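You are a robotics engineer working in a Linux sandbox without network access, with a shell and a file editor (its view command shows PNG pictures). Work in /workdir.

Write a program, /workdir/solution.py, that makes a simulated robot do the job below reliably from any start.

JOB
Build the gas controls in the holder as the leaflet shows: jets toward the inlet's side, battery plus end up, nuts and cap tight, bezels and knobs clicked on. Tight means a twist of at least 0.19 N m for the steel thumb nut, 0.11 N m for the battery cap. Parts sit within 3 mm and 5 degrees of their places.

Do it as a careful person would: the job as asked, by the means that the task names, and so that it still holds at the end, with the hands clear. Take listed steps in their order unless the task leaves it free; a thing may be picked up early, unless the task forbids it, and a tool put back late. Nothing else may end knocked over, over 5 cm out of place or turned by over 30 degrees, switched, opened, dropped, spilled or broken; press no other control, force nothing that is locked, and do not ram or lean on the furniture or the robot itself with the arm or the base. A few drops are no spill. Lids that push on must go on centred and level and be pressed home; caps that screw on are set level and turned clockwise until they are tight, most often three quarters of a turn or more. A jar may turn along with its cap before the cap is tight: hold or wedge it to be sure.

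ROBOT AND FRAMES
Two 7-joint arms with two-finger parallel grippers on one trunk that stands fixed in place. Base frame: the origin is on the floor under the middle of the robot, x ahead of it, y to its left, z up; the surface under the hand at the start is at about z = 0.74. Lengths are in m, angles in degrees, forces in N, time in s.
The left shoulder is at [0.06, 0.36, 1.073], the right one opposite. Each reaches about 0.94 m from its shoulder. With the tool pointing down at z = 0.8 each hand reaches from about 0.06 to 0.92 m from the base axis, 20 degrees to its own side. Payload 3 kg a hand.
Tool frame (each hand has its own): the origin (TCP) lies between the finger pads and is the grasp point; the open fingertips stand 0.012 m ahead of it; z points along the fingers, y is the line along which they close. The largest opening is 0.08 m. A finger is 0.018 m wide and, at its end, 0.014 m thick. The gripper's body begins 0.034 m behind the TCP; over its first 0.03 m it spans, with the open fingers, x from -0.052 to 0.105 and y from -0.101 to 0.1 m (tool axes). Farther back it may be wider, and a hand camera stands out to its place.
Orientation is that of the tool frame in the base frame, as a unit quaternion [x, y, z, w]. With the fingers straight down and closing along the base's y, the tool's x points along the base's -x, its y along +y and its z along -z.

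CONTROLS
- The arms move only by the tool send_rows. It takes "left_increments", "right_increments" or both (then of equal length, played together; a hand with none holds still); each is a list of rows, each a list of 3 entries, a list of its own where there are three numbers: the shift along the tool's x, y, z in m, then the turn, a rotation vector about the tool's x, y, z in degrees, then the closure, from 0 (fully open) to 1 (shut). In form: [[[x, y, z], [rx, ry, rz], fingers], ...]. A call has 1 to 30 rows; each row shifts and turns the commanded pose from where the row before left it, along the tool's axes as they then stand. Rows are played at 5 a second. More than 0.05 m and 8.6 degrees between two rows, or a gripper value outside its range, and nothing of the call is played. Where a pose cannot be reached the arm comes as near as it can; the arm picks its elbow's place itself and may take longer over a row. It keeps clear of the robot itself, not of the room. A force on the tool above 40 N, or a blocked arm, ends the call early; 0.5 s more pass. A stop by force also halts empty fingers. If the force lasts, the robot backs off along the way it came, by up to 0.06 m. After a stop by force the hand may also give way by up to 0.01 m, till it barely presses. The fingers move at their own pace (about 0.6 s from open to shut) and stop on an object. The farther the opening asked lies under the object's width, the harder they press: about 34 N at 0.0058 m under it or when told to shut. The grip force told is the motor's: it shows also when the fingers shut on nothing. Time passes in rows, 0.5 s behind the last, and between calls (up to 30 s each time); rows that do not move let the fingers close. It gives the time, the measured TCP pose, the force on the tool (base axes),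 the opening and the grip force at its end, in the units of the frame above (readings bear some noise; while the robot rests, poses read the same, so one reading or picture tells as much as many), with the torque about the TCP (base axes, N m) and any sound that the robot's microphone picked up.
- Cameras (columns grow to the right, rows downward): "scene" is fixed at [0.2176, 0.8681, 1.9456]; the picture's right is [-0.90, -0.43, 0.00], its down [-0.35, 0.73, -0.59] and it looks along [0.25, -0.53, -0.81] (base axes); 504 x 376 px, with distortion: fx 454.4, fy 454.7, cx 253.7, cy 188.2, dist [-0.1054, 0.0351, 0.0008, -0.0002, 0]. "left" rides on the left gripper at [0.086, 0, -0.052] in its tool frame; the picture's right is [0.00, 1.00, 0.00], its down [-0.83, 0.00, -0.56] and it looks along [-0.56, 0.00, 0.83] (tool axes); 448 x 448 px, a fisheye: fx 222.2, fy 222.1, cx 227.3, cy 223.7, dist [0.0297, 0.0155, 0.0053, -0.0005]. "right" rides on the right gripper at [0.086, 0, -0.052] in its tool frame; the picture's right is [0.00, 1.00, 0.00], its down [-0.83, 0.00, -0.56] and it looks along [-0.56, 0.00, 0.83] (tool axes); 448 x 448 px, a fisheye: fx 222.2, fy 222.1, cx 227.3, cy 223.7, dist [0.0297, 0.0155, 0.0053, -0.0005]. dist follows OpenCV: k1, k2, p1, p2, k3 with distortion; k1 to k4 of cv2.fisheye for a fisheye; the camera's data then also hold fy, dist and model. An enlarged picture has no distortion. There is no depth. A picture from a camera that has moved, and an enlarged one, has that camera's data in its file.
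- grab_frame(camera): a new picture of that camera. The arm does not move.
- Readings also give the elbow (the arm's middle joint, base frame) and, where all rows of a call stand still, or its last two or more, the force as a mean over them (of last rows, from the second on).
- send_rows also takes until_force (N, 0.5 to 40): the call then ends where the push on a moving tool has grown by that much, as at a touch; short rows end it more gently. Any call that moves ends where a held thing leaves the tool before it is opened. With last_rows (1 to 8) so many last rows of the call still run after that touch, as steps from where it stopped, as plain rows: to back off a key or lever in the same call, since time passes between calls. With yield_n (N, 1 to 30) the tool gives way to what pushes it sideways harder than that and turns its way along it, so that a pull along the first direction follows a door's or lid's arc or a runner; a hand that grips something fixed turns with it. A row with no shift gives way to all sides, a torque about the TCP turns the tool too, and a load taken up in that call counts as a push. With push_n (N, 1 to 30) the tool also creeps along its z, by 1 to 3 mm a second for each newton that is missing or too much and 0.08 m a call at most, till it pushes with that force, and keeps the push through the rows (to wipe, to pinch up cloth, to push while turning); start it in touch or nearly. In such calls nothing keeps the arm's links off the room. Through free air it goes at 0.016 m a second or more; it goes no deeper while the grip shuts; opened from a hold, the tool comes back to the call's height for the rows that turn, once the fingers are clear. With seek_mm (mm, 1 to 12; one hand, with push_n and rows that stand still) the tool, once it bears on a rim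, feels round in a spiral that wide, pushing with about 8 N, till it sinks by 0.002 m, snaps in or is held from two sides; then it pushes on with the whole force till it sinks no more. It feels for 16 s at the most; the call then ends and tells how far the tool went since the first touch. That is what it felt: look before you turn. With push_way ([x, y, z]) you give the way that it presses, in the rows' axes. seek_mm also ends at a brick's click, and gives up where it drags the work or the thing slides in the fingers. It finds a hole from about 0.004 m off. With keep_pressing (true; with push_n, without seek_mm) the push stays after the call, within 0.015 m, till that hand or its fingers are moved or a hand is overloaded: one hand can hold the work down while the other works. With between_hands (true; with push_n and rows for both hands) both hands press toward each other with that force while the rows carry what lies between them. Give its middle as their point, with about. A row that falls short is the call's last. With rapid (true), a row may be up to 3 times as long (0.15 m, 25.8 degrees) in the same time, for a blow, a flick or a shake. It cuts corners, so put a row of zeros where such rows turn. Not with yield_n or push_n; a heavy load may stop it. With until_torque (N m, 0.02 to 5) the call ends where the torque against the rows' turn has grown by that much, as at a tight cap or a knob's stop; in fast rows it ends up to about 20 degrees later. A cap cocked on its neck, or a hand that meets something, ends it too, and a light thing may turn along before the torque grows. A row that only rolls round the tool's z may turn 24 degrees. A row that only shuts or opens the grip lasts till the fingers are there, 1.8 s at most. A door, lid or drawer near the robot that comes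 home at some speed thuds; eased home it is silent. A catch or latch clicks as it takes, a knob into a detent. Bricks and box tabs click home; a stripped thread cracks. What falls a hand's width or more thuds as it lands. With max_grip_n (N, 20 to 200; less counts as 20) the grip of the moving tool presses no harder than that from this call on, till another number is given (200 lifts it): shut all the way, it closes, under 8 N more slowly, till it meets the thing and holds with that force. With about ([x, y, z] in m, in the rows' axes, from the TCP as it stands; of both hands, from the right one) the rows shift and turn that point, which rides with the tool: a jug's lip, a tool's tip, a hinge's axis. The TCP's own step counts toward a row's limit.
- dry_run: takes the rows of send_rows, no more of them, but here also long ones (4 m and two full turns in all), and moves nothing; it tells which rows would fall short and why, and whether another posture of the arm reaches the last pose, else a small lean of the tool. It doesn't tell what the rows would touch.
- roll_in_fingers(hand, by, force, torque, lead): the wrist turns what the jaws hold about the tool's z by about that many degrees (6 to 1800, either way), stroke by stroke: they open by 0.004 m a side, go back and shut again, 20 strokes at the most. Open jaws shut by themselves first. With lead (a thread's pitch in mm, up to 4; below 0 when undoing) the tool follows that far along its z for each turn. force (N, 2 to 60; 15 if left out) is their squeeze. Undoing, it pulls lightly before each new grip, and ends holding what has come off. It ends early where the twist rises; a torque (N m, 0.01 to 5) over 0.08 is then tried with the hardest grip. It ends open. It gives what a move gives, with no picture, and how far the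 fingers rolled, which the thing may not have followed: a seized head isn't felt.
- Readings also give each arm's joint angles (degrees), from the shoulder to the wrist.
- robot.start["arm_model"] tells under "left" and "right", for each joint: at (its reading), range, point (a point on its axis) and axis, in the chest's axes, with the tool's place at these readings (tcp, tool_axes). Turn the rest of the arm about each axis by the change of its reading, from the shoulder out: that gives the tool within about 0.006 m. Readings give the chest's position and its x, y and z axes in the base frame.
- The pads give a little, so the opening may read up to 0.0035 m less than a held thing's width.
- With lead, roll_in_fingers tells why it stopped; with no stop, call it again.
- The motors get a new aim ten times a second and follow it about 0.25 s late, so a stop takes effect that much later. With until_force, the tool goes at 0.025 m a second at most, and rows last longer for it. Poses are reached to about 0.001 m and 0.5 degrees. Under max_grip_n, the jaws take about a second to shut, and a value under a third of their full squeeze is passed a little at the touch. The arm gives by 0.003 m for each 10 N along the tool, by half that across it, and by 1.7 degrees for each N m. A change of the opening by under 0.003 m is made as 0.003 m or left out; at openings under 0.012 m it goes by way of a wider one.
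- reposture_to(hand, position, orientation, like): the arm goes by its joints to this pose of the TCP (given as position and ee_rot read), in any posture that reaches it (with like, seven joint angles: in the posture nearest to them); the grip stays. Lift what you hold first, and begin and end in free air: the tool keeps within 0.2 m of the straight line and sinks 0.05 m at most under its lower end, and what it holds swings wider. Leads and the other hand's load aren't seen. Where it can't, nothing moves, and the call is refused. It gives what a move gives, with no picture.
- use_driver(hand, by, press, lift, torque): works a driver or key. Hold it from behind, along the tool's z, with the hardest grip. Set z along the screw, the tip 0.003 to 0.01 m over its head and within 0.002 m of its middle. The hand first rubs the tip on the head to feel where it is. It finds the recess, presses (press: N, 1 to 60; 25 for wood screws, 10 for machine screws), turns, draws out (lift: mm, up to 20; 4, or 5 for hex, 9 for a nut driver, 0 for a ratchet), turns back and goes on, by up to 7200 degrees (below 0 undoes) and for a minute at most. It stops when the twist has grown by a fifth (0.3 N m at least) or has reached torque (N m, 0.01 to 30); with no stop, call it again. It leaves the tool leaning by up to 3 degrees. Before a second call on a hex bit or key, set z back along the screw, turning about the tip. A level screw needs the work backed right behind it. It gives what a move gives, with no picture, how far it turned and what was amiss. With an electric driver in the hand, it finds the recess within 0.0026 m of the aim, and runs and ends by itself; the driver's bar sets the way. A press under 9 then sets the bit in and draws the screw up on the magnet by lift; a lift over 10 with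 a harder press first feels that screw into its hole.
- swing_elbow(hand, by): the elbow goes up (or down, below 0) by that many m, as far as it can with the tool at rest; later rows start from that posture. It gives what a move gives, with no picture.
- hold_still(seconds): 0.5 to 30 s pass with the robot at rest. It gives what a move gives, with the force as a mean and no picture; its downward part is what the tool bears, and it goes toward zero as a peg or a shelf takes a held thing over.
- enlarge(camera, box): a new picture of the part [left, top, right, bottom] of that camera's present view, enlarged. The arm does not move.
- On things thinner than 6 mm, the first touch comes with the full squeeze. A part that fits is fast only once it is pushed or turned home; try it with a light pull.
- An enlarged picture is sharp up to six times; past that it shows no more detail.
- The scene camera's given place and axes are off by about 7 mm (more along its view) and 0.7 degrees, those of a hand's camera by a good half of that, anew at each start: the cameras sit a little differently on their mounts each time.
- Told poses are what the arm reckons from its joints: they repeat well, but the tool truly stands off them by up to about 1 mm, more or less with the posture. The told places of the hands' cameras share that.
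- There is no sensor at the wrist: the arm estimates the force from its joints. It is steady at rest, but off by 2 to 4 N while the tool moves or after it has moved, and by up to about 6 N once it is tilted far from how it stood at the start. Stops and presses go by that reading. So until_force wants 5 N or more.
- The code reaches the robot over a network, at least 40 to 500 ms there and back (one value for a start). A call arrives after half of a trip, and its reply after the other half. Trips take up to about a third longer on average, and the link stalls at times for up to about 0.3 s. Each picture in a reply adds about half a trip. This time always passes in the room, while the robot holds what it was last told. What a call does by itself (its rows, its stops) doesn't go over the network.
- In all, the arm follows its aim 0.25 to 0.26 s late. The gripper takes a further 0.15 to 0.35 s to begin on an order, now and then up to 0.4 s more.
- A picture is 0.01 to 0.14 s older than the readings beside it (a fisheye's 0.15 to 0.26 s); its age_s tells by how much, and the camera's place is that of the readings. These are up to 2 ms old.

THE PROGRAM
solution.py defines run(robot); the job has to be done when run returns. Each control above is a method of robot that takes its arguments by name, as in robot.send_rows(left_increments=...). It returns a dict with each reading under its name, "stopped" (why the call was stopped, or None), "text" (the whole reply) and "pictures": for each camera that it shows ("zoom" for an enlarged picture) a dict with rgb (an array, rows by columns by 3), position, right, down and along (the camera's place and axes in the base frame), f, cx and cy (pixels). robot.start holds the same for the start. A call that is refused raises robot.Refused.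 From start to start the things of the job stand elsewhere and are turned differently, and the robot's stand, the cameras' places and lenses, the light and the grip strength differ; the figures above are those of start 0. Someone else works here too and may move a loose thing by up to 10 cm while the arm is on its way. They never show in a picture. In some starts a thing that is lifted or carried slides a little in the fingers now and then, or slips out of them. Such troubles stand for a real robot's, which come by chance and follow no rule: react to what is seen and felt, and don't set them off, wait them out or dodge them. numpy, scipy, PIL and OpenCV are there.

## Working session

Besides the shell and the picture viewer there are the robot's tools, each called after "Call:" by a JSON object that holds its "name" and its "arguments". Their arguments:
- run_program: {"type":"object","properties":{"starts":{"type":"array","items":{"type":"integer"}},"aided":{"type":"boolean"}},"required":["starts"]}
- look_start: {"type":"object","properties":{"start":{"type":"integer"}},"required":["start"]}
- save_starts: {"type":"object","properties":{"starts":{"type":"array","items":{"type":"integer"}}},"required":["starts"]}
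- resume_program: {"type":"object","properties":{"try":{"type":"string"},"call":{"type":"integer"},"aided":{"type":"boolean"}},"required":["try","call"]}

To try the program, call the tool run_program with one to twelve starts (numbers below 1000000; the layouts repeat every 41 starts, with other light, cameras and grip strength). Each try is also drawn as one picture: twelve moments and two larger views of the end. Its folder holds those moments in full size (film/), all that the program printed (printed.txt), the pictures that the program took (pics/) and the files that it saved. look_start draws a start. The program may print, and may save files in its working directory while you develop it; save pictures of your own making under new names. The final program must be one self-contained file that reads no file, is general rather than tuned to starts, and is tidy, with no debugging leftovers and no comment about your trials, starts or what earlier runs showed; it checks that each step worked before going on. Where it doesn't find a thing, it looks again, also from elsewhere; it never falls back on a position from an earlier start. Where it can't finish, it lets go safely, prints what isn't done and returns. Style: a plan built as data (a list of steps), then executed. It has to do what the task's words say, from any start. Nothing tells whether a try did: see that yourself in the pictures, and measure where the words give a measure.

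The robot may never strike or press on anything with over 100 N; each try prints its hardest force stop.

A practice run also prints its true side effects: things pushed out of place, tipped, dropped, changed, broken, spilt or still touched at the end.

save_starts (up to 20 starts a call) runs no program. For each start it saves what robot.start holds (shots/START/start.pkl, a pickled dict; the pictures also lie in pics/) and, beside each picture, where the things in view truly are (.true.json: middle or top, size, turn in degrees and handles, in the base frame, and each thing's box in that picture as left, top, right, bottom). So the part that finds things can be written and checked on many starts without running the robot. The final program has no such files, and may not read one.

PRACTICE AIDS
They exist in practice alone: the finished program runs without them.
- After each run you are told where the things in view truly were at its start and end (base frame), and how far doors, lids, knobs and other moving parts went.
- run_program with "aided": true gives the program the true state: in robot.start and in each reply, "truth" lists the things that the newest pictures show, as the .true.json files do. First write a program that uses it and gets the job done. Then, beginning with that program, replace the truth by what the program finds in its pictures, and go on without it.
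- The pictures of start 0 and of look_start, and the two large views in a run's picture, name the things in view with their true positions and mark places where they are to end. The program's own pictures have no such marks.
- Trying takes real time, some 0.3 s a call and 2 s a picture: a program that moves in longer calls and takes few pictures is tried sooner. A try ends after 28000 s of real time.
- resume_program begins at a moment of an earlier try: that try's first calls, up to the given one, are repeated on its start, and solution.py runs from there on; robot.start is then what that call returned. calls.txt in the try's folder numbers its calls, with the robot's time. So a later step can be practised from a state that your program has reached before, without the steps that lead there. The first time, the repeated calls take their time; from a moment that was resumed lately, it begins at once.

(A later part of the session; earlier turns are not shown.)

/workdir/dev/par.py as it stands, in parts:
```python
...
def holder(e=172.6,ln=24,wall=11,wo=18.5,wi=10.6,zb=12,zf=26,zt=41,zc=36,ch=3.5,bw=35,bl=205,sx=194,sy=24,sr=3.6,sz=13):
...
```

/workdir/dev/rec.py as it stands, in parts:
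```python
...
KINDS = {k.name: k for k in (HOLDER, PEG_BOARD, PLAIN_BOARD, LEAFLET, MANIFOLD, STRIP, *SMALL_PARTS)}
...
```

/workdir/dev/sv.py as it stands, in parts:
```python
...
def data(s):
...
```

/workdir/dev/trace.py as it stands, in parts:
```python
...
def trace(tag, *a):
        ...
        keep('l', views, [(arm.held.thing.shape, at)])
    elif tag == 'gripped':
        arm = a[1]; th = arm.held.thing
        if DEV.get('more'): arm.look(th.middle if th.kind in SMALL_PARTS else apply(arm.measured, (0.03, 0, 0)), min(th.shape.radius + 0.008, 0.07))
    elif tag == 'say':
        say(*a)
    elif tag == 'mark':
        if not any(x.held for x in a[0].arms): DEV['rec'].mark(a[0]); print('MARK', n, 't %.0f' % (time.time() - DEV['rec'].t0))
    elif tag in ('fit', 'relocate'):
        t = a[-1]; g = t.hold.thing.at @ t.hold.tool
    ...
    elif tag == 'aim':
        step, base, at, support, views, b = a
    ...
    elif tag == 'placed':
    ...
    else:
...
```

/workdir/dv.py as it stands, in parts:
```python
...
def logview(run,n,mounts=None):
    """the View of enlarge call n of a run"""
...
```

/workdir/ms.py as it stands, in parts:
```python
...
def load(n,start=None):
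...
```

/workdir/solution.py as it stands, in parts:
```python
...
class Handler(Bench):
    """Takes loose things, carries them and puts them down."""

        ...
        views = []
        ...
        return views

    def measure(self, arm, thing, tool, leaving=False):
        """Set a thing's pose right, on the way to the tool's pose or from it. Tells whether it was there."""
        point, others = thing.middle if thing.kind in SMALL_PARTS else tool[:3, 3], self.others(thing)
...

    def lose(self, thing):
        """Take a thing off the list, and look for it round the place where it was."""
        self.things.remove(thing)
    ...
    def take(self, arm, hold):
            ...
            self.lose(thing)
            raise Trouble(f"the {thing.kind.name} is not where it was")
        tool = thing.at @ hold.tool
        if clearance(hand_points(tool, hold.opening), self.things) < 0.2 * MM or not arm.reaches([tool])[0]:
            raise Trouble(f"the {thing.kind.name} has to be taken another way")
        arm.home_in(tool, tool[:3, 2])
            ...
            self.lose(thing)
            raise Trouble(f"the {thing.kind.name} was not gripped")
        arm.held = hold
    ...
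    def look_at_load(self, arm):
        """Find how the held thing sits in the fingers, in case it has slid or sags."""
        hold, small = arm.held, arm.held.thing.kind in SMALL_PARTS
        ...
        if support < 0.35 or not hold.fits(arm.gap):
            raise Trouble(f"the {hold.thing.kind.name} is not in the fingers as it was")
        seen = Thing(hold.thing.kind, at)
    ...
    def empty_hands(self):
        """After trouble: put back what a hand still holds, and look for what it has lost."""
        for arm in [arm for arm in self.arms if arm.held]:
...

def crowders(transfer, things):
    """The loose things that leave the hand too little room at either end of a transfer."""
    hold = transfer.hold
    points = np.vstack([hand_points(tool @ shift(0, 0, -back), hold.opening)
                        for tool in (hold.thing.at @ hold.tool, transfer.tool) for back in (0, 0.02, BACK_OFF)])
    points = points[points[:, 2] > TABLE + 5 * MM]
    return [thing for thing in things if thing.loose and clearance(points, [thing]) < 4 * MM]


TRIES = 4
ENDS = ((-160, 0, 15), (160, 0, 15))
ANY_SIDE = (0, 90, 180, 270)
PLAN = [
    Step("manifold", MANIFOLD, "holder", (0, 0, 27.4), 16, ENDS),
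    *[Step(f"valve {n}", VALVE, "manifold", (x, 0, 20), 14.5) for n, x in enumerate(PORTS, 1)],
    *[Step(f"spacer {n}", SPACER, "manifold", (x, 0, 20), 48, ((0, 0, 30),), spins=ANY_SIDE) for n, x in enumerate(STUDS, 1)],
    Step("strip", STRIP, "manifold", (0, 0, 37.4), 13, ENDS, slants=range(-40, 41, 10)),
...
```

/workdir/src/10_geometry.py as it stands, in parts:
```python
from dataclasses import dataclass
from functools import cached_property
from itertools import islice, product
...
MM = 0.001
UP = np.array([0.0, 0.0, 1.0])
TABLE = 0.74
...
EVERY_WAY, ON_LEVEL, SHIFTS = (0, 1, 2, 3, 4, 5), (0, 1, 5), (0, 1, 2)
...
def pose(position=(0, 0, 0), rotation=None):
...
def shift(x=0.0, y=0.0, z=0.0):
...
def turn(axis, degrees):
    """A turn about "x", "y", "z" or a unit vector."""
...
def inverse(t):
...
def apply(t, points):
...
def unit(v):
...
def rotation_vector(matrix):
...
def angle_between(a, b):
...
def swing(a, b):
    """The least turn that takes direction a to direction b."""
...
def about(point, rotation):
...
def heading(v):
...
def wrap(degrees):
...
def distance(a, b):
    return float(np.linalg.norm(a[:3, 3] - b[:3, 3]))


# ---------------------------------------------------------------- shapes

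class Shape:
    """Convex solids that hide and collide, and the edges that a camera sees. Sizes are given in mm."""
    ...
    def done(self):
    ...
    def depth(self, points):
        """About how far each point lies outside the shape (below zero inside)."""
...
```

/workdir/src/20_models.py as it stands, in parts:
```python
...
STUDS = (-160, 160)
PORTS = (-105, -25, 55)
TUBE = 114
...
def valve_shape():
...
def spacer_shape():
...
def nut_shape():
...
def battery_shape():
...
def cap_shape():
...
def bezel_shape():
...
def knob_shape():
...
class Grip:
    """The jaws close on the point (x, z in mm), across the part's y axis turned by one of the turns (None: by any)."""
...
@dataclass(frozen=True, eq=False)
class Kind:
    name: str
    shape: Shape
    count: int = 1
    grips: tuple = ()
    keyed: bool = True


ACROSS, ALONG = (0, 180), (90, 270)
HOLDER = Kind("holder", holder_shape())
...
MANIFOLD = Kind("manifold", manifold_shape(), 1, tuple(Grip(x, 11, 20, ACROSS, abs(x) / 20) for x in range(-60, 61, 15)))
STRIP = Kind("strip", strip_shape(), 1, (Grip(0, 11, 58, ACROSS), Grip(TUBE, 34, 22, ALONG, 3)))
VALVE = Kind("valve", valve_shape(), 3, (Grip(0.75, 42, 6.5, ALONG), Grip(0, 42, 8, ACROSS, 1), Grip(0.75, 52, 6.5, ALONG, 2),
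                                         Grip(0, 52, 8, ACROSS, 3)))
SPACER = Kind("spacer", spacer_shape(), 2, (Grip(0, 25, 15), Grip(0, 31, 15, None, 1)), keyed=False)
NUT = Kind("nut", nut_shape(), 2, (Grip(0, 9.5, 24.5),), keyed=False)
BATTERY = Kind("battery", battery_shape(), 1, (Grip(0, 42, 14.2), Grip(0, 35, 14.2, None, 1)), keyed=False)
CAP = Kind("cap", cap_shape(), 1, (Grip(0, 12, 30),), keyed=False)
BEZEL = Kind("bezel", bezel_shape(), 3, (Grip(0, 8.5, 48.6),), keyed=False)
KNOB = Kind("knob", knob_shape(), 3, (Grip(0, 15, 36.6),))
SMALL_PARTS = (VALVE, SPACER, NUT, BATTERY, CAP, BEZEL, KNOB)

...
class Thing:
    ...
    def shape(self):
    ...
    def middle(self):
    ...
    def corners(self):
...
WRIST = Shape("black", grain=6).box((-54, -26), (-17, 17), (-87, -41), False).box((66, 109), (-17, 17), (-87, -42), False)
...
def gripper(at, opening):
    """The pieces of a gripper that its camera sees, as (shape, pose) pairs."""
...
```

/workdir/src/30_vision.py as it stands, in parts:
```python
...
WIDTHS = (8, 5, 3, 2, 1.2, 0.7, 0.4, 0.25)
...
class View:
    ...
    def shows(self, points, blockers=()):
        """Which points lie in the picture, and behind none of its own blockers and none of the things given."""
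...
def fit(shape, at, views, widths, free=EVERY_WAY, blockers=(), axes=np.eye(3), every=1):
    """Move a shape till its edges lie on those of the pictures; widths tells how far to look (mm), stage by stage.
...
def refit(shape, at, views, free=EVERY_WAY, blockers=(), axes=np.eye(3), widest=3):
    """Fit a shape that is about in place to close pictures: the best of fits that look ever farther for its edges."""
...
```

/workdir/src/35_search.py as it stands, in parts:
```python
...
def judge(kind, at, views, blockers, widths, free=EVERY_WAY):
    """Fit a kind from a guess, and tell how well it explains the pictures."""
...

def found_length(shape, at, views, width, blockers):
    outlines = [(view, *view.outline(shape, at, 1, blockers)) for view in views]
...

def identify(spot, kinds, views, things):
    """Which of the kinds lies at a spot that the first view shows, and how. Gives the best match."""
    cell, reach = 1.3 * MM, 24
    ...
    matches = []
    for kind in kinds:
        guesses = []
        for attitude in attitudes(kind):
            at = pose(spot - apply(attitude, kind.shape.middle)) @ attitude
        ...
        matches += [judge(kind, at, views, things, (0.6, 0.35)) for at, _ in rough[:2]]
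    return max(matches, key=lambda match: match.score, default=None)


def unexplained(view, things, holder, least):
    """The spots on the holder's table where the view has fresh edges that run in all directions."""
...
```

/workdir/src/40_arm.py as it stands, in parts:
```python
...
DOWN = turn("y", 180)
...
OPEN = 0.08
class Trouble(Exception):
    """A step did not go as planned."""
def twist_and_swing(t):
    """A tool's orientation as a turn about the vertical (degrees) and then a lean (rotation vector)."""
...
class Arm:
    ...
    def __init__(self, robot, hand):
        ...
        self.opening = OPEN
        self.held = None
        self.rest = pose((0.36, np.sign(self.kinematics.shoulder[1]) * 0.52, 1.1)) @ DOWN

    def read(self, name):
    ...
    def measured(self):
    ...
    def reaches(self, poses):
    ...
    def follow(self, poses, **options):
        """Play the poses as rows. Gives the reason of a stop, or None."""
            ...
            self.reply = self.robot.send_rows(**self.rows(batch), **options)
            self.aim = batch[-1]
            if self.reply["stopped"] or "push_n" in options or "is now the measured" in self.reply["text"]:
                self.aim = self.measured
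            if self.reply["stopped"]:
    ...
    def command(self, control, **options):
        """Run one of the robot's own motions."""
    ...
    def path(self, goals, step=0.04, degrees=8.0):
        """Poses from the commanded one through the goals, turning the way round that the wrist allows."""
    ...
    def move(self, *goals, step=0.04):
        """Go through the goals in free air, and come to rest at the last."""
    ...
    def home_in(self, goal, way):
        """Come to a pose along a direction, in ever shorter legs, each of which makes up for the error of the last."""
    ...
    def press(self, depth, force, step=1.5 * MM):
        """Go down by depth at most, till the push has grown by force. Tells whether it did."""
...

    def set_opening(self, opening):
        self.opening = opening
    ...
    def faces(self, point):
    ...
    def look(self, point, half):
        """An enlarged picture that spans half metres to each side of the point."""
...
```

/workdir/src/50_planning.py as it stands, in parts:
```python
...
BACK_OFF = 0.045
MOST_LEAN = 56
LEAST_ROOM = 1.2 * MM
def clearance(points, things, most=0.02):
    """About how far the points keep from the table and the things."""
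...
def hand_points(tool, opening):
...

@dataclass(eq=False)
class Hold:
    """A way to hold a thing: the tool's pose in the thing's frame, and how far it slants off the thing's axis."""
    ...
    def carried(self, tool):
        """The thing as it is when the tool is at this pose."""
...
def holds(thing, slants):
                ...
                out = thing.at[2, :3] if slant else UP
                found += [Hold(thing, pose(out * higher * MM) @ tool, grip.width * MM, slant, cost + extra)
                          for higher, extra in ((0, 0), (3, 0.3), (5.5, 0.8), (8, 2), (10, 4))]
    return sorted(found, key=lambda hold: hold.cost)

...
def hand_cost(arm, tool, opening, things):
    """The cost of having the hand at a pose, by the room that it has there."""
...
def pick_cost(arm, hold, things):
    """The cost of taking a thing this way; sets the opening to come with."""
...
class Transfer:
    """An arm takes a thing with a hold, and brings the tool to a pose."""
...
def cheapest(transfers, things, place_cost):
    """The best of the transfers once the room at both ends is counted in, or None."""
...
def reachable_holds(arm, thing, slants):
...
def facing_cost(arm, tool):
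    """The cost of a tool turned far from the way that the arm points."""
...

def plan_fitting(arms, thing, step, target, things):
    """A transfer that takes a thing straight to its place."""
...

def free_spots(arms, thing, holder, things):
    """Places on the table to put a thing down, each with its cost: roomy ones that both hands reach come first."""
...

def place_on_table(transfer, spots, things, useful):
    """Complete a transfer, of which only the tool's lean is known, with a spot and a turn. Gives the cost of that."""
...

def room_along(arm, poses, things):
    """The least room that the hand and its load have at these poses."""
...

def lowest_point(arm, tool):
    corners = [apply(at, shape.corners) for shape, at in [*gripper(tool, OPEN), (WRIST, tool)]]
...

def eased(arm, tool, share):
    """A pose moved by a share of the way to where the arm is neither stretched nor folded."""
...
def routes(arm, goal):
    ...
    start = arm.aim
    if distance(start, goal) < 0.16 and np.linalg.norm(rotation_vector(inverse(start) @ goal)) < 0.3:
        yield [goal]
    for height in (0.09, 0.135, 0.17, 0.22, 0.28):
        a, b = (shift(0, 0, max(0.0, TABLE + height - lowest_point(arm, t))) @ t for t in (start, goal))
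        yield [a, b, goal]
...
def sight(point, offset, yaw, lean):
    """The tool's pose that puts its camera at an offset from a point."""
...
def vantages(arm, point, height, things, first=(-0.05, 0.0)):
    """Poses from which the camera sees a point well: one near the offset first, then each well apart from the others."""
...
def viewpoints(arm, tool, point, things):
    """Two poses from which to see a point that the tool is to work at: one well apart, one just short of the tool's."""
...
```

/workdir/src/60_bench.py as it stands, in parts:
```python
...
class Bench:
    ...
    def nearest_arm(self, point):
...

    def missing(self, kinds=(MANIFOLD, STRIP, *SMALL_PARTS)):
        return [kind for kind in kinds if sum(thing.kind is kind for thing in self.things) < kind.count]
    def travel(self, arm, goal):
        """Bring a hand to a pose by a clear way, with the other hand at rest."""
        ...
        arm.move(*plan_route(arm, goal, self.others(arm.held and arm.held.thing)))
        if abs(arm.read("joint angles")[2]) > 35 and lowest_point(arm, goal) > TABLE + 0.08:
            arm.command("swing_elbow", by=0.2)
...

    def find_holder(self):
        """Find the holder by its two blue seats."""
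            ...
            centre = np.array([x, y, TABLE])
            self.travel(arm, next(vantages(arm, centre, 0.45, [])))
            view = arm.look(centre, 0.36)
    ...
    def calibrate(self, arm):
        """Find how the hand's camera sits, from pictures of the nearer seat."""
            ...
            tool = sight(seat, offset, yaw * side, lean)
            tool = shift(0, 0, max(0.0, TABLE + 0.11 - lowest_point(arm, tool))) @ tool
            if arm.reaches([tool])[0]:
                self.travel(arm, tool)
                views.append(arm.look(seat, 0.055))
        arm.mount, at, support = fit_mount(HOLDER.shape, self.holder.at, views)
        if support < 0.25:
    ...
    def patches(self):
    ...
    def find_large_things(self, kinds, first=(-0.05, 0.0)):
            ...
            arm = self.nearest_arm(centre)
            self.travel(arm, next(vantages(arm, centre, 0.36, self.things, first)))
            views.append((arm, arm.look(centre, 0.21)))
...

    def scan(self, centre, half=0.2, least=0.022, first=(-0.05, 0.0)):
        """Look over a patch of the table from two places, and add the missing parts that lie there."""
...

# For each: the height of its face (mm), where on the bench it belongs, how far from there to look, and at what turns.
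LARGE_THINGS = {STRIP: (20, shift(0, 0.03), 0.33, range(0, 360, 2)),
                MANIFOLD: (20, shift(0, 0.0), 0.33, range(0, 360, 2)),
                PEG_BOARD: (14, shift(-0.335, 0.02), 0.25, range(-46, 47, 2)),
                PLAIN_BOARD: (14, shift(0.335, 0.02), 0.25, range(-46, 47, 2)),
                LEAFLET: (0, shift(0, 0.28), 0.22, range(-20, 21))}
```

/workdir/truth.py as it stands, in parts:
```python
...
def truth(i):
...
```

```bash
cd /workdir && python3 - <<'E'
import re
p='src/35_search.py'; s=open(p).read()
s=s.replace('''def found_length(shape''','''def levelled(match, views, blockers):
    """A thing that seems all but level, fitted as level if the pictures bear that out, and not sunk into its support."""
    thing = match.thing
    axis, up = thing.at[:3, 2], UP * np.sign(thing.at[2, 2])
    if angle_between(axis, up) < 8:
        level = about(thing.middle, swing(axis, up)) @ thing.at
        fits = [fit(thing.shape, at, views, WIDTHS[-3:], (0, 1, 2, 5), blockers) for at in (level, thing.at)]
        if fits[0][1] > 0.88 * fits[1][1] or angle_between(axis, up) < 1.5:
            thing = Thing(thing.kind, fits[0][0])
    raised = [Thing(thing.kind, shift(0, 0, by * MM) @ thing.at) for by in np.arange(0, 4, 0.5)]
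    return next((t for t in raised if clearance(t.corners, blockers) > -0.6 * MM), thing)


def buried(thing, things):
    """Whether a good part of a thing would lie inside the table or the other things."""
    inner = apply(thing.at, 0.7 * thing.shape.skin + 0.3 * thing.shape.middle)
    inside = [other.shape.depth(apply(inverse(other.at), inner)) < 0 for other in things]
    return np.any([inner[:, 2] < TABLE - MM, *inside], axis=0).mean() > 0.15


def found_length(shape''')
s=s.replace('''"""Which of the kinds lies at a spot that the first view shows, and how. Gives the best match."""''','''"""The part that lies near a spot which the first view shows, or None."""''')
s=s.replace("def identify(spot, kinds, views, things):","def identify(spot, views, things):").replace("    for kind in kinds:\n        guesses = []\n        for attitude","    for kind in SMALL_PARTS:\n        guesses = []\n        for attitude")
s=s.replace('''    return max(matches, key=lambda match: match.score, default=None)
''','''    matches = [match for match in matches if match.good and not buried(match.thing, things)]
    return levelled(max(matches, key=lambda match: match.score), views, things) if matches else None
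''')
open(p,'w').write(s)
E
cat > dev/idt.py <<'E'
from dev.sv import *
import time
part=int(sys.argv[1])
for s in STARTS[part::2]:
    if s in (12,22): continue
    run,large,scan,_=data(s); T=[Thing(KINDS[k],at,l) for k,at,l in pickle.load(open(f'/tmp/id{s}.pkl','rb'))[0]]; t0=time.time(); info=[]
    for centre,nw,spots in scan:
        for spot,ns in spots:
            if len(ns)<3: continue
            vs=[logview(run,n) for n in ns[:2]]; k=0
            while (th:=identify(spot,vs,T)):
                m=judge(th.kind,th.at,vs,T,(0.35,),()); T.append(th); info.append((len(T)-1,ns[0],k,m.support,m.likeness,m.length)); k+=1
    pickle.dump(([(t.kind.name,t.at,t.loose) for t in T],info),open(f'/tmp/lay{s}.pkl','wb')); print(s,'%.0fs'%(time.time()-t0),flush=True)
E
cat > dev/ide.py <<'E'
from dev.sv import *
NM={'gas valve':'valve','white spacer':'spacer','teal battery':'battery','black bezel':'bezel','small silver knob':'knob','steel thumb nut':'nut'}
for s in STARTS:
    if not os.path.exists(f'/tmp/lay{s}.pkl'): continue
    T,info=pickle.load(open(f'/tmp/lay{s}.pkl','rb')); T=[Thing(KINDS[k],at,l) for k,at,l in T]; tr=[t for t in truth(s) if t['name'] in NM]; found={}; out=[]
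    f=lambda k,t:t if k!='spacer' else min(t,180-t)
    for j,n,r,su,li,le in info:
        th=T[j]; k=th.kind.name
        d=[np.linalg.norm(th.middle-t['centre'])+(NM[t['name']]!=k) for t in tr]; i=int(np.argmin(d))
        desc=f'{k} n{n} r{r} t{th.tilt:.0f} s{su:.2f} l{li:.2f} len {le:.0f} at {th.middle.round(3)}'
        if d[i]<0.009:
            found[i]=d[i]
            if r or abs(f(k,th.tilt)-f(k,tr[i]['tilt']))>3 or d[i]>0.003: out.append('ok   '+desc+f" true t{tr[i]['tilt']} err {d[i]*1000:.1f}")
        elif k=='cap': out.append('cap  '+desc)
        else: out.append('FALSE '+desc+f' nearest same {d[i]*1000:.0f}')
    print('##',s,len(info),'found; truth',len(tr))
    for i,t in enumerate(tr):
        if i not in found: out.append(f"MISS {t['name']} {t['centre']} {t['tilt']}")
    for o in out: print('  ',o)
E
(./py dev/idt.py 0 > /tmp/i0.txt 2>&1 &) ; (./py dev/idt.py 1 > /tmp/i1.txt 2>&1 &); sleep 5; cat /tmp/i0.txt
```

```text
(no output)
```

```bash
cd /workdir && python3 - <<'E'
p='src/10_geometry.py'; s=open(p).read()
s=s.replace("from dataclasses import dataclass\n","from collections import Counter\nfrom contextlib import suppress\nfrom dataclasses import dataclass\n")
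s=s.replace('''    return float(np.linalg.norm(a[:3, 3] - b[:3, 3]))
''','''    return float(np.linalg.norm(a[:3, 3] - b[:3, 3]))


def angle_apart(a, b):
    return float(np.degrees(np.linalg.norm(rotation_vector(inverse(a) @ b))))
''')
open(p,'w').write(s)

p='src/20_models.py'; s=open(p).read()
s=s.replace('''class Kind:
    name: str
    shape: Shape
    count: int = 1
    grips: tuple = ()
    keyed: bool = True
''','''class Kind:
    """A keyed kind has to be turned the right way. One that is let go up to askew degrees off upright comes to stand."""
    name: str
    shape: Shape
    count: int = 1
    grips: tuple = ()
    keyed: bool = True
    askew: float = 0.0
''')
a=s.index('VALVE = Kind'); b=s.index('SMALL_PARTS =')
s=s[:a]+'''VALVE = Kind("valve", valve_shape(), 3, (Grip(0.75, 42, 6.5, ALONG), Grip(0, 42, 8, ACROSS, 1),
                                         Grip(0.75, 52, 6.5, ALONG, 2), Grip(0, 52, 8, ACROSS, 3)), askew=12)
SPACER = Kind("spacer", spacer_shape(), 2, (Grip(0, 25, 15), Grip(0, 31, 15, None, 1)), keyed=False, askew=11)
NUT = Kind("nut", nut_shape(), 2, (Grip(0, 9.5, 24.5),), keyed=False, askew=24)
BATTERY = Kind("battery", battery_shape(), 1, (Grip(0, 42, 14.2),), keyed=False, askew=7)
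CAP = Kind("cap", cap_shape(), 1, (Grip(0, 12, 30),), keyed=False, askew=24)
BEZEL = Kind("bezel", bezel_shape(), 3, (Grip(0, 8.5, 48.6),), keyed=False, askew=12)
KNOB = Kind("knob", knob_shape(), 3, (Grip(0, 15, 36.6),), askew=27)
'''+s[b:]
open(p,'w').write(s)

p='src/40_arm.py'; s=open(p).read()
s=s.replace("        self.held = None\n","        self.held, self.sounds = None, \"\"\n")
s=s.replace("            self.aim = batch[-1]\n","            self.aim = batch[-1]\n            self.sounds += self.reply.get(\"heard\") or \"\"\n")
s=s.replace('''    def set_opening(self''','''    def seek(self):
        """Press down and feel round for a hole. Tells whether one was felt."""
        return bool(self.follow([self.aim] * 5, push_n=10, seek_mm=3, push_way=(-UP @ self.aim[:3, :3]).tolist()))

    def set_opening(self''')
open(p,'w').write(s)

p='src/50_planning.py'; s=open(p).read()
s=s.replace('''@dataclass(eq=False)
class Hold:''','''def over_table(tool, opening):
    """How high the hand's lowest corner is over the table."""
    return min((shape.corners @ at[2, :3]).min() + at[2, 3] for shape, at in [*gripper(tool, opening), (WRIST, tool)]) - TABLE


@dataclass(eq=False)
class Hold:''')
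s=s.replace('''                found += [Hold(thing, pose(out * higher * MM) @ tool, grip.width * MM, slant, cost + extra)
                          for higher, extra in ((0, 0), (3, 0.3), (5.5, 0.8), (8, 2), (10, 4))]
''','''                room = over_table(thing.at @ tool, grip.width * MM + 0.007)
                found += [Hold(thing, pose(out * higher * MM) @ tool, grip.width * MM, slant, cost + extra)
                          for higher, extra in ((0, 0), (3, 0.3), (5.5, 0.8), (8, 2), (10, 4))
                          if room + higher * MM * (thing.at[2, :3] @ out) > LEAST_ROOM]
''')
a=s.index('def plan_fitting'); b=s.index('def free_spots')
s=s[:a]+'''def plan_fitting(arm, thing, step, target, things):
    """A transfer that takes a thing straight to its place, or None."""
    transfers = []
    for hold in reachable_holds(arm, thing, step.slants):
        tools = [target @ hold.tool] if thing.kind.keyed else [
            target @ turn("z", spin - heading(hold.tool[:3, 1]) + 90) @ hold.tool for spin in step.spins]
        cost = hold.cost + facing_cost(arm, thing.at @ hold.tool)
        transfers += [Transfer(arm, hold, tool, cost + facing_cost(arm, tool)) for tool in tools]
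    reached = arm.reaches([transfer.tool for transfer in transfers]) if transfers else []
    return cheapest([transfer for transfer, ok in zip(transfers, reached) if ok], things,
                    lambda t: hand_cost(arm, shift(0, 0, step.let_go * MM) @ t.tool, t.hold.width + 0.01, things))


'''+s[b:]
a=s.index('def place_on_table'); b=s.index('def room_along')
s=s[:a]+'''def settings(arms, thing, tilt):
    """Transfers that would leave a thing on the table with this tilt, so far on the base's axis and not turned."""
    transfers = []
    for arm in arms:
        for hold in reachable_holds(arm, thing, np.arange(-180, 180, 5.0 if thing.tilt > 10 else 10.0)):
            square = hold.slant - np.sign(hold.slant) * tilt
            for askew in np.linspace(0, thing.kind.askew, 4 if abs(square) > 25 else 1):
                lean = square - np.sign(square) * askew
                if -41 < lean < MOST_LEAN:
                    tool = turn("y", lean) @ DOWN
                    body = hold.carried(tool)
                    tool[:3, 3] = -body.middle * (1, 1, 0) + UP * (TABLE - body.corners[:, 2].min())
                    if over_table(tool, hold.width + 0.01) > LEAST_ROOM:
                        cost = hold.cost + facing_cost(arm, thing.at @ hold.tool) + abs(lean) / 25
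                        transfers.append(Transfer(arm, hold, tool, cost + 4 * askew / max(thing.kind.askew, 1)))
    return transfers


def plan_setting_down(arms, thing, tilt, holder, things, useful, around=None):
    """A transfer that leaves a thing with this tilt at a free spot where it is useful, or None.

    around lists the things that are in the way where it is taken, if these are not all.
    """
    spots, verdicts = free_spots(arms, thing, holder, things), {}

    def is_useful(body):
        way = body.at[:3, 2 if tilt == 90 else 0] * (thing.kind.keyed or tilt == 90)
        key = (*body.middle[:2].round(2), round(heading(way) / 30))
        if key not in verdicts:
            verdicts[key] = useful(body)
        return verdicts[key]

    def place(transfer):
        arm, hold = transfer.arm, transfer.hold
        options = [(cost, pose(spot * (1, 1, 0)) @ turn("z", spin) @ transfer.tool)
                   for cost, spot in spots for spin in range(0, 360, 30)]
        reached = arm.reaches([tool for _, tool in options])
        options = [(cost + facing_cost(arm, tool), tool) for (cost, tool), ok in zip(options, reached) if ok]
        for cost, tool in sorted(options, key=lambda option: option[0])[:40]:
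            body = hold.carried(tool)
            if clearance(body.skin + 0.01 * UP, things) > 8 * MM:
                cost += hand_cost(arm, tool, hold.width + 0.01, things)
                if cost < np.inf and is_useful(settled(body)):
                    transfer.tool = tool
                    return cost
        return np.inf

    return cheapest(settings(arms, thing, tilt), around or things, place) if spots else None


def can_turn(arms, thing, things):
    """Whether a thing that lies or stands on its head can be taken so as to come a quarter turn nearer to upright."""
    transfers = sorted(settings(arms, thing, round(thing.tilt / 90) * 90 - 90), key=lambda transfer: transfer.cost)
    return any(pick_cost(transfer.arm, transfer.hold, things) < np.inf for transfer in transfers[:30])


def settled(thing):
    """A thing that was let go a little askew, as it comes to rest on the table."""
    axis = thing.at[:3, 2]
    rest = UP * np.sign(axis[2]) if abs(axis[2]) > 0.7 else unit(axis * (1, 1, 0))
    pivot = thing.corners[thing.corners[:, 2].argmin()]
    at = about(pivot, swing(axis, rest)) @ thing.at
    return Thing(thing.kind, shift(0, 0, TABLE - apply(at, thing.shape.corners)[:, 2].min()) @ at)


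'''+s[b:]
a=s.index('def lowest_point'); b=s.index('def eased')
s=s[:a]+'''def headroom(arm, tool):
    """How high the hand and its load are over the table."""
    load = arm.held.carried(tool).corners[:, 2].min() - TABLE if arm.held else np.inf
    return min(over_table(tool, OPEN), load)


'''+s[b:]
s=s.replace("np.linalg.norm(rotation_vector(inverse(start) @ goal)) < 0.3","angle_apart(start, goal) < 17")
s=s.replace("(0.09, 0.135, 0.17, 0.22, 0.28)","(0.1, 0.14, 0.17, 0.22, 0.28)").replace("TABLE + height - lowest_point(arm, t)","height - headroom(arm, t)")
open(p,'w').write(s)

p='src/60_bench.py'; s=open(p).read()
s=s.replace("lowest_point(arm, goal) > TABLE + 0.08","headroom(arm, goal) > 0.08").replace("TABLE + 0.11 - lowest_point(arm, tool)","0.11 - headroom(arm, tool)")
s=s.replace('''    def find_holder(self):''','''    def go_on(self, arm, stops):
        """Bring an empty hand to the next of the stops to which it has a clear way."""
        for stop in islice(stops, 3):
            with suppress(Trouble):
                return self.travel(arm, stop)
        return self.travel(arm, next(stops))

    def find_holder(self):''')
s=s.replace("self.travel(arm, next(vantages(arm, centre, 0.45, [])))","self.go_on(arm, vantages(arm, centre, 0.45, []))")
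s=s.replace("self.travel(arm, next(vantages(arm, centre, 0.36, self.things, first)))","self.go_on(arm, vantages(arm, centre, 0.36, self.things, first))")
s=s.replace('''            if arm.reaches([tool])[0]:
                self.travel(arm, tool)
                views.append(arm.look(seat, 0.055))
''','''            with suppress(Trouble):
                if arm.reaches([tool])[0]:
                    self.travel(arm, tool)
                    views.append(arm.look(seat, 0.055))
''')
a=s.index('    def scan('); b=s.index('# For each: the height')
s=s[:a]+'''    def scan(self, centre, half=0.2, least=0.02, first=(-0.05, 0.0)):
        """Look over a patch of the table from two places: strike off the parts that are gone, and add the new ones."""
        arm = self.nearest_arm(centre)
        stops = vantages(arm, centre, 0.24 + half / 2, self.things, first)
        self.go_on(arm, stops)
        wide = arm.look(centre, half)
        for thing in [t for t in self.things if t.loose and t.kind in SMALL_PARTS]:
            blockers = self.others(thing)
            if np.abs(thing.middle - centre).max() < half * 0.9 and wide.shows(thing.corners, blockers).mean() > 0.9:
                match = judge(thing.kind, thing.at, [wide], blockers, (2, 1.2, 0.7), (0, 1))
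                if match.support < 0.25 or match.likeness < 0.45 or distance(match.thing.at, thing.at) > 5 * MM:
                    self.things.remove(thing)
        spots = [spot for spot in unexplained(wide, self.things, self.holder.at, least) if np.abs(spot - centre).max() < half]
        if spots:
            views = [arm.look(spot, 0.062) for spot in spots]
            self.go_on(arm, stops)
            for spot, view in zip(spots, views):
                pair = [view, arm.look(spot, 0.062)]
                while thing := identify(spot, pair, self.things):
                    self.things.append(thing)

    def search(self, kinds, rounds=3):
        """Look over the whole table while any of the kinds is missing, each round from elsewhere and for fainter signs."""
        for least, first in ((0.014, (-0.12, 0.12)), (0.009, (-0.12, -0.12)), (0.005, (0.0, 0.0)))[:rounds]:
            large = [kind for kind in self.missing(kinds) if kind in LARGE_THINGS]
            if large:
                self.find_large_things(large, first)
            for centre in self.patches():
                if any(kind in SMALL_PARTS for kind in self.missing(kinds)):
                    self.scan(centre, least=least, first=first)

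    def survey(self):
        self.find_holder()
        for arm in self.arms:
            self.calibrate(arm)
        self.find_large_things(list(LARGE_THINGS))
        self.search(LARGE_THINGS, rounds=2)
        for centre in self.patches():
            self.scan(centre)
        self.search(SMALL_PARTS, rounds=1)


'''+s[b:]
s=s.replace("def missing(self, kinds=(MANIFOLD, STRIP, *SMALL_PARTS)):","def missing(self, kinds):")
open(p,'w').write(s)
E
cat > src/70_skills.py <<'E'


# ---------------------------------------------------------------- handling loose things

class Handler(Bench):
    """Takes loose things, carries them and puts them down."""

    def views_from(self, arm, stops, point, half):
        views = []
        for stop in stops:
            self.travel(arm, stop)
            views.append(arm.look(point, half))
        return views

    def measure(self, arm, thing, tool, leaving=False):
        """Set a thing's pose right, on the way to the tool's pose or from it. Tells whether it was there."""
        point, others = thing.middle if thing.kind in SMALL_PARTS else tool[:3, 3], self.others(thing)
        stops = viewpoints(arm, tool, point, self.things)
        views = self.views_from(arm, stops[::-1] if leaving else stops, point, min(thing.shape.radius + 0.012, 0.13))
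        match = judge(thing.kind, refit(thing.shape, thing.at, views, blockers=others, widest=5)[0], views, others, WIDTHS[-1:])
        trace("measure", thing, match, views)
        found = match.support > 0.3 and match.likeness > 0.45
        if found:
            thing.at = levelled(match, views, others).at
        return found

    def lose(self, thing):
        """Take a thing off the list, and look for it round the place where it was."""
        self.things.remove(thing)
        if thing.kind in SMALL_PARTS:
            self.scan(thing.middle * (1, 1, 0) + TABLE * UP, 0.17, 0.014)
        self.search([thing.kind], rounds=1)

    def take(self, arm, hold):
        thing, planned = hold.thing, hold.thing.at @ hold.tool
        arm.opening = hold.opening
        if not self.measure(arm, thing, planned):
            self.lose(thing)
            raise Trouble(f"the {thing.kind.name} is not where it was")
        tool = thing.at @ hold.tool
        if (distance(tool, planned) > 8 * MM or angle_apart(tool, planned) > 15 or not arm.reaches([tool])[0]
                or clearance(hand_points(tool, hold.opening), self.others(thing)) < 0.2 * MM):
            raise Trouble(f"the {thing.kind.name} has to be taken another way")
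        try:
            arm.home_in(tool, tool[:3, 2])
        except Trouble:
            self.let_go(arm, hold.opening)
            raise
        hold.tool = hold.tool @ pose(apply(inverse(tool), arm.measured[:3, 3]) * (1, 0, 1))
        trace("grasp", arm, tool)
        arm.set_opening(0.0)
        if not hold.fits(arm.gap):
            self.let_go(arm, hold.opening)
            raise Trouble(f"the {thing.kind.name} was not gripped")
        arm.held = hold
        arm.move(shift(0, 0, 0.006) @ tool, shift(0, 0, 0.04) @ tool, step=0.006)
        if thing.kind not in SMALL_PARTS:
            self.look_at_load(arm)

    def look_at_load(self, arm):
        """Find how the held thing sits in the fingers, in case it has slid or sags."""
        hold, small = arm.held, arm.held.thing.kind in SMALL_PARTS
        shape, expected = hold.thing.shape, hold.carried(arm.measured)
        if small:
            views = [arm.look(expected.middle, shape.radius + 0.008)]
        else:
            points = apply(expected.at, [(hold.tool[0, 3] + x, 0, 0.02) for x in (-0.13, -0.05, 0.045)])
            views = [arm.look(point, 0.05) for point in points if arm.faces(point)]
        tool = views[0].tool
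        expected = hold.carried(tool)
        at, support = refit(shape, expected.at, views, (0, 1, 2, 4, 5) if small else EVERY_WAY, axes=tool[:3, :3], widest=8)
        trace("load", arm, views, at, support)
        if support < 0.35 or not hold.fits(arm.gap):
            raise Trouble(f"the {hold.thing.kind.name} is not in the fingers as it was")
        seen = Thing(hold.thing.kind, at)
        moved, ray = seen.middle - expected.middle, unit(expected.middle - views[0].eye)
        if small and np.linalg.norm(moved) < 3 * MM and angle_between(at[:3, 2], expected.at[:3, 2]) < 2:
            # One picture tells little of a small part's distance and tilt, so it only counts across the line of sight.
            spun = turn("z", heading((inverse(expected.at) @ at)[:3, 0]) * seen.kind.keyed)
            at = pose(moved - ray * (moved @ ray)) @ expected.at @ spun
        hold.tool = inverse(at) @ tool

    def let_go(self, arm, opening):
        arm.held = None
        arm.set_opening(min(opening, OPEN))
        arm.move(arm.aim @ shift(0, 0, -BACK_OFF), step=0.012)

    def put_down(self, arm, body):
        """Put what the hand holds where a thing like it would rest."""
        hold = arm.held
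        self.travel(arm, shift(0, 0, 0.02) @ body.at @ hold.tool)
        with suppress(Trouble):
            self.look_at_load(arm)
        tool = body.at @ hold.tool
        if hold.fits(arm.gap):
            arm.move(shift(0, 0, 0.012) @ tool)
            arm.press(0.012 + 0.006, 6)
        hold.thing.at = hold.carried(arm.measured).at
        if body.corners[:, 2].min() < TABLE + 3 * MM and abs(wrap(4 * body.tilt)) < 4 * hold.thing.kind.askew + 8:
            hold.thing.at = settled(hold.thing).at
        self.let_go(arm, hold.width + 0.01)
        if not self.measure(arm, hold.thing, tool, leaving=True):
            self.lose(hold.thing)

    def relocate(self, thing, useful=lambda moved: True, depth=2):
        """Make one move toward having a thing upright at a free spot where it is useful. Tells whether one was found."""
        others = self.others(thing)
        goals = [(0, useful)] * (thing.tilt < 135) + [
            (tilt, lambda moved: can_turn(self.arms, moved, others)) for tilt in (90, 180) if thing.tilt > tilt - 30]
        for tilt, wanted in goals:
            transfer = plan_setting_down(self.arms, thing, tilt, self.holder.at, others, wanted)
            if transfer:
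                trace("relocate", transfer)
                body = transfer.hold.carried(transfer.tool)
                self.take(transfer.arm, transfer.hold)
                self.put_down(transfer.arm, body)
                return True
        for tilt, wanted in goals * (depth > 0):
            transfer = plan_setting_down(self.arms, thing, tilt, self.holder.at, others, wanted, self.fixed())
            if transfer and any(self.relocate(other, depth=depth - 1) for other in crowders(transfer, others)):
                return True
        return False

    def fixed(self):
        return [thing for thing in self.things if not thing.loose]

    def empty_hands(self):
        """After trouble: put back what a hand still holds, and look for what it has lost."""
        for arm in [arm for arm in self.arms if arm.held]:
            hold = arm.held
            arm.set_opening(0.0)
            if hold.fits(arm.gap):
                self.put_down(arm, Thing(hold.thing.kind, hold.thing.at))
            else:
                hold.thing.at, arm.held = hold.carried(arm.measured).at, None
                self.lose(hold.thing)

    def withdraw(self):
        """Put down whatever is still held, and take both hands clear of the table."""
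        with suppress(Trouble):
            self.empty_hands()
        for arm in self.arms:
            with suppress(Trouble):
                if arm.held:
                    arm.press(headroom(arm, arm.aim) + 0.005, 6, 4 * MM)
                    self.let_go(arm, arm.held.width + 0.01)
                arm.opening = OPEN
                self.travel(arm, arm.rest)


def trace(*_):
    pass
E
python3 - <<'E'
p='/workdir/src/50_planning.py'; s=open(p).read()
s=s.replace('''def room_along(''','''def crowders(transfer, things):
    """The loose things that leave the hand too little room at either end of a transfer."""
    hold = transfer.hold
    points = np.vstack([hand_points(tool @ shift(0, 0, -back), hold.opening)
                        for tool in (hold.thing.at @ hold.tool, transfer.tool) for back in (0, 0.02, BACK_OFF)])
    points = points[points[:, 2] > TABLE + 5 * MM]
    return [thing for thing in things if thing.loose and clearance(points, [thing]) < 4 * MM]


def lies_under(thing, part):
    """Whether a thing is on or right beside the patch that a part is to cover."""
    local = apply(inverse(part.at), thing.skin)[:, :2]
    return ((local > part.shape.low[:2] - 0.012) & (local < part.shape.high[:2] + 0.012)).all(1).any()


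def room_along(''')
open(p,'w').write(s)
E
cat > src/80_build.py <<'E'


# ---------------------------------------------------------------- building

@dataclass(frozen=True)
class Thread:
    """The twist to tighten with (N m), the lead to follow (mm), and the least turn that shows it has caught (degrees)."""
    torque: float
    lead: float
    least: float


@dataclass(frozen=True)
class Step:
    """A part goes to a place (mm) on an earlier one.

    Heights are in mm above that place: the part may first meet something at entry, is in once it is under slack,
    and the hand needs room down to let_go. marks are the points to look at when aiming. A part that isn't keyed goes in
    with the tool turned by one of the spins.
    """
    name: str
    kind: Kind
    on: str
    place: tuple
    entry: float
    marks: tuple = ((0, 0, 0),)
    slack: float = 4.0
    let_go: float = 0.0
    thread: Thread = None
    clicks: bool = False
    spins: tuple = (0, 180)
    slants: tuple = (0,)


class Builder(Handler):
    """Carries out steps."""

    def __init__(self, robot):
        super().__init__(robot)
        self.built, self.tried = {}, Counter()

    def target(self, step):
        return self.built.get(step.on, self.holder).at @ pose(np.array(step.place) * MM)

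    def spares(self, kind):
        return [thing for thing in self.things if thing.loose and thing.kind is kind]

    def carry_out(self, step):
        """Work at a step till it is done or the tries are used up. Tells whether it is done."""
        for _ in range(TRIES):
            try:
                self.empty_hands()
                self.advance(step)
            except Trouble as trouble:
                print(f"{step.name}: {trouble}")
            if step.name in self.built:
                return True
            trace("mark", self)
        return False

    def advance(self, step):
        """Fit the step's part, or else make one move that brings that nearer."""
        if not self.spares(step.kind):
            self.search([step.kind])
        spares, target = self.spares(step.kind), self.target(step)
        if not spares:
            raise Trouble(f"no {step.kind.name} was found")

        def fittings(thing, things):
            return filter(None, (plan_fitting(arm, thing, step, target, things) for arm in self.arms))

        best = min((transfer for thing in spares for transfer in fittings(thing, self.others(thing))),
                   key=lambda transfer: transfer.cost + self.tried[transfer.arm, transfer.hold.thing], default=None)
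        for thing in self.others(best and best.hold.thing):
            if thing.loose and lies_under(thing, Thing(step.kind, target)) and self.relocate(thing):
                return
        if best:
            self.tried[best.arm, best.hold.thing] += 1
            self.fit_in(step, best)
            return
        spares.sort(key=lambda thing: thing.tilt)
        for thing in spares:
            for transfer in fittings(thing, self.fixed()):
                if any(self.relocate(other) for other in crowders(transfer, self.others(thing))):
                    return
        if not any(self.relocate(thing, lambda moved: any(fittings(moved, self.others(thing)))) for thing in spares):
            for thing in spares:
                self.lose(thing)
            raise Trouble(f"no way to take a {step.kind.name} was found")

    def aim_at(self, arm, step, tool):
        """Measure, with the hand that is to work there, the part that carries the step's part."""
        base, views = self.built.get(step.on, self.holder), []
        for mark in step.marks:
            point = apply(self.target(step), np.array(mark) * MM)
            stops = islice(vantages(arm, point, 0.19, self.things), 2) if mark[0] else viewpoints(arm, tool, point, self.things)
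            views += self.views_from(arm, stops, point, 0.03)
        at, support = refit(base.shape, base.at, views, (0, 1, 2, 5) if len(step.marks) > 1 else SHIFTS, self.others(base))
        trace("aim", step, base, at, support, views, self)
        if support < 0.25:
            self.scan(point * (1, 1, 0) + TABLE * UP, 0.12)
            raise Trouble(f"its place on the {base.kind.name} is not seen")
        base.at = at

    def fit_in(self, step, transfer):
        arm, hold, thing = transfer.arm, transfer.hold, transfer.hold.thing
        trace("fit", step, transfer)
        spin = inverse(self.target(step)) @ transfer.tool @ inverse(hold.tool)
        self.aim_at(arm, step, shift(0, 0, min(step.entry, 15) * MM) @ transfer.tool)
        self.take(arm, hold)
        seat = self.target(step) @ spin
        arm.sounds = ""
        if not any(self.insert(arm, step, seat) for _ in range(2)):
            raise Trouble("it does not go in")
        if step.thread:
            self.screw(arm, step.thread)
        thing.at = seat
        self.let_go(arm, hold.width + 0.01)
        if step.clicks:
            self.press_home(arm, thing)
        if not step.thread and "snap" not in arm.sounds:
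            self.check(arm, step, thing, seat @ hold.tool)
        thing.loose = False
        self.built[step.name] = thing

    def insert(self, arm, step, seat):
        """Lower the held part into its place, feeling for the hole if it stops on the rim. Tells whether it went in."""
        hold = arm.held

        def height():
            return (hold.carried(arm.measured).at[2, 3] - seat[2, 3]) / MM

        hovers = [shift(0, 0, (step.entry + above) * MM) @ seat @ hold.tool for above in range(14, 60, 4)]
        hover = next((tool for tool in hovers if room_along(arm, [tool], self.others(hold.thing)) > 0.01), hovers[-1])
        self.travel(arm, hover)
        self.look_at_load(arm)
        arm.home_in(shift(0, 0, (step.entry + 1.5) * MM) @ seat @ hold.tool, -UP)
        trace("say", arm, "entry", seat @ hold.tool)
        arm.press((height() + 5) * MM, 7)
        trace("say", arm, "press", seat @ hold.tool)
        felt = height() > step.slack and hold.fits(arm.gap) and arm.seek()
        trace("say", arm, f"seek {felt}", seat @ hold.tool) if "since" in arm.reply["text"] else None
        if height() < step.slack + 1.5 * felt and hold.fits(arm.gap):
            return True
        arm.move(pose(UP * (hover - arm.aim)[2, 3]) @ arm.aim, step=4 * MM)
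        return False

    def screw(self, arm, thread):
        """Turn the held part till it is tight. If it doesn't catch the thread, take it off again."""
        turned = 0.0
        while turned < 3 * thread.least:
            arm.command("roll_in_fingers", by=1440, force=20, torque=thread.torque, lead=thread.lead)
            trace("say", arm, "roll", None, 80)
            turned += max(arm.reply.get("fingers rolled", 0.0), 200.0)
            if "torque asked for" in (arm.reply["stopped"] or ""):
                if turned > thread.least and arm.gap > arm.held.width:
                    return
                break
        for _ in range(int(turned / 1440 + 1.5)):
            arm.command("roll_in_fingers", by=-1440, force=30, lead=-thread.lead)
            trace("say", arm, "undo", None, 80)
            if arm.reply["stopped"]:
                break
        raise Trouble("it does not screw on")

    def press_home(self, arm, thing):
        """Press on a part with the fingertips, harder each time, till it snaps."""
        top = apply(thing.at, (0, 0, thing.shape.high[2]))
        tool = pose(top + 0.012 * UP) @ turn("z", twist_and_swing(arm.aim)[0]) @ DOWN
        arm.set_opening(0.015)
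        arm.home_in(shift(0, 0, 0.006) @ tool, -UP)
        for force in (20, 28, 35):
            if "snap" not in arm.sounds:
                arm.press(0.022, force, MM)
                trace("say", arm, f"p{force}", tool)
        arm.move(shift(0, 0, 0.035) @ tool, step=0.012)

    def check(self, arm, step, thing, tool):
        """Make sure by sight that a part sits in its place."""
        seat = Thing(thing.kind, thing.at)
        if not self.measure(arm, thing, tool, leaving=True):
            self.lose(thing)
            raise Trouble("it is not seen in its place")
        trace("placed", step, seat.at, thing)
        turned = angle_apart(thing.at, seat.at) if thing.kind.keyed else thing.tilt
        if np.linalg.norm(thing.middle - seat.middle) > 3 * MM or turned > 6:
            raise Trouble("it does not sit in its place")
        thing.at = pose(thing.middle - seat.middle) @ seat.at


TRIES = 12
ENDS = ((-160, 0, 15), (160, 0, 15))
PLAN = [
    Step("manifold", MANIFOLD, "holder", (0, 0, 27.4), entry=16, marks=ENDS),
    *[Step(f"valve {n}", VALVE, "manifold", (x, 0, 20), entry=14) for n, x in enumerate(PORTS, 1)],
    *[Step(f"spacer {n}", SPACER, "manifold", (x, 0, 20), entry=48, marks=((0, 0, 30),), spins=(0, 90, 180, 270))
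      for n, x in enumerate(STUDS, 1)],
    Step("strip", STRIP, "manifold", (0, 0, 37.9), entry=12.5, marks=ENDS, slants=range(-40, 41, 10)),
    *[Step(f"nut {n}", NUT, "manifold", (x, 0, 58.5), entry=10, marks=((0, 0, 5),), slack=8.3, thread=Thread(0.26, 1.25, 1500))
      for n, x in enumerate(STUDS, 1)],
    Step("battery", BATTERY, "strip", (TUBE, 0, 5.2), entry=40, marks=((0, 0, 32),), slack=16, let_go=12),
    Step("cap", CAP, "strip", (TUBE, 0, 37.2), entry=9, slack=5.5, thread=Thread(0.16, 1.8, 400)),
    *[Step(f"bezel {n}", BEZEL, "strip", (x, 0, 16.1), entry=5, marks=((0, 0, 5),), slack=2.8, let_go=2, clicks=True)
      for n, x in enumerate(PORTS, 1)],
    *[Step(f"knob {n}", KNOB, f"valve {n}", (0, 0, 49.5), entry=13.5, marks=((0, 0, 6),), slack=6, let_go=1.5, clicks=True)
      for n in (1, 2, 3)],
]


def run(robot):
    builder = Builder(robot)
    try:
        builder.survey()
        for step in PLAN:
            if not builder.carry_out(step):
                break
    except Trouble as trouble:
        print(trouble)
    builder.withdraw()
    undone = [step.name for step in PLAN if step.name not in builder.built]
    print("Not done: " + ", ".join(undone) if undone else "The gas controls are built.")
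E
sleep 200; cat /tmp/i0.txt /tmp/i1.txt
```

```text
1 150s
6 141s
18 126s
5 154s
10 92s
16 109s
26 98s
```

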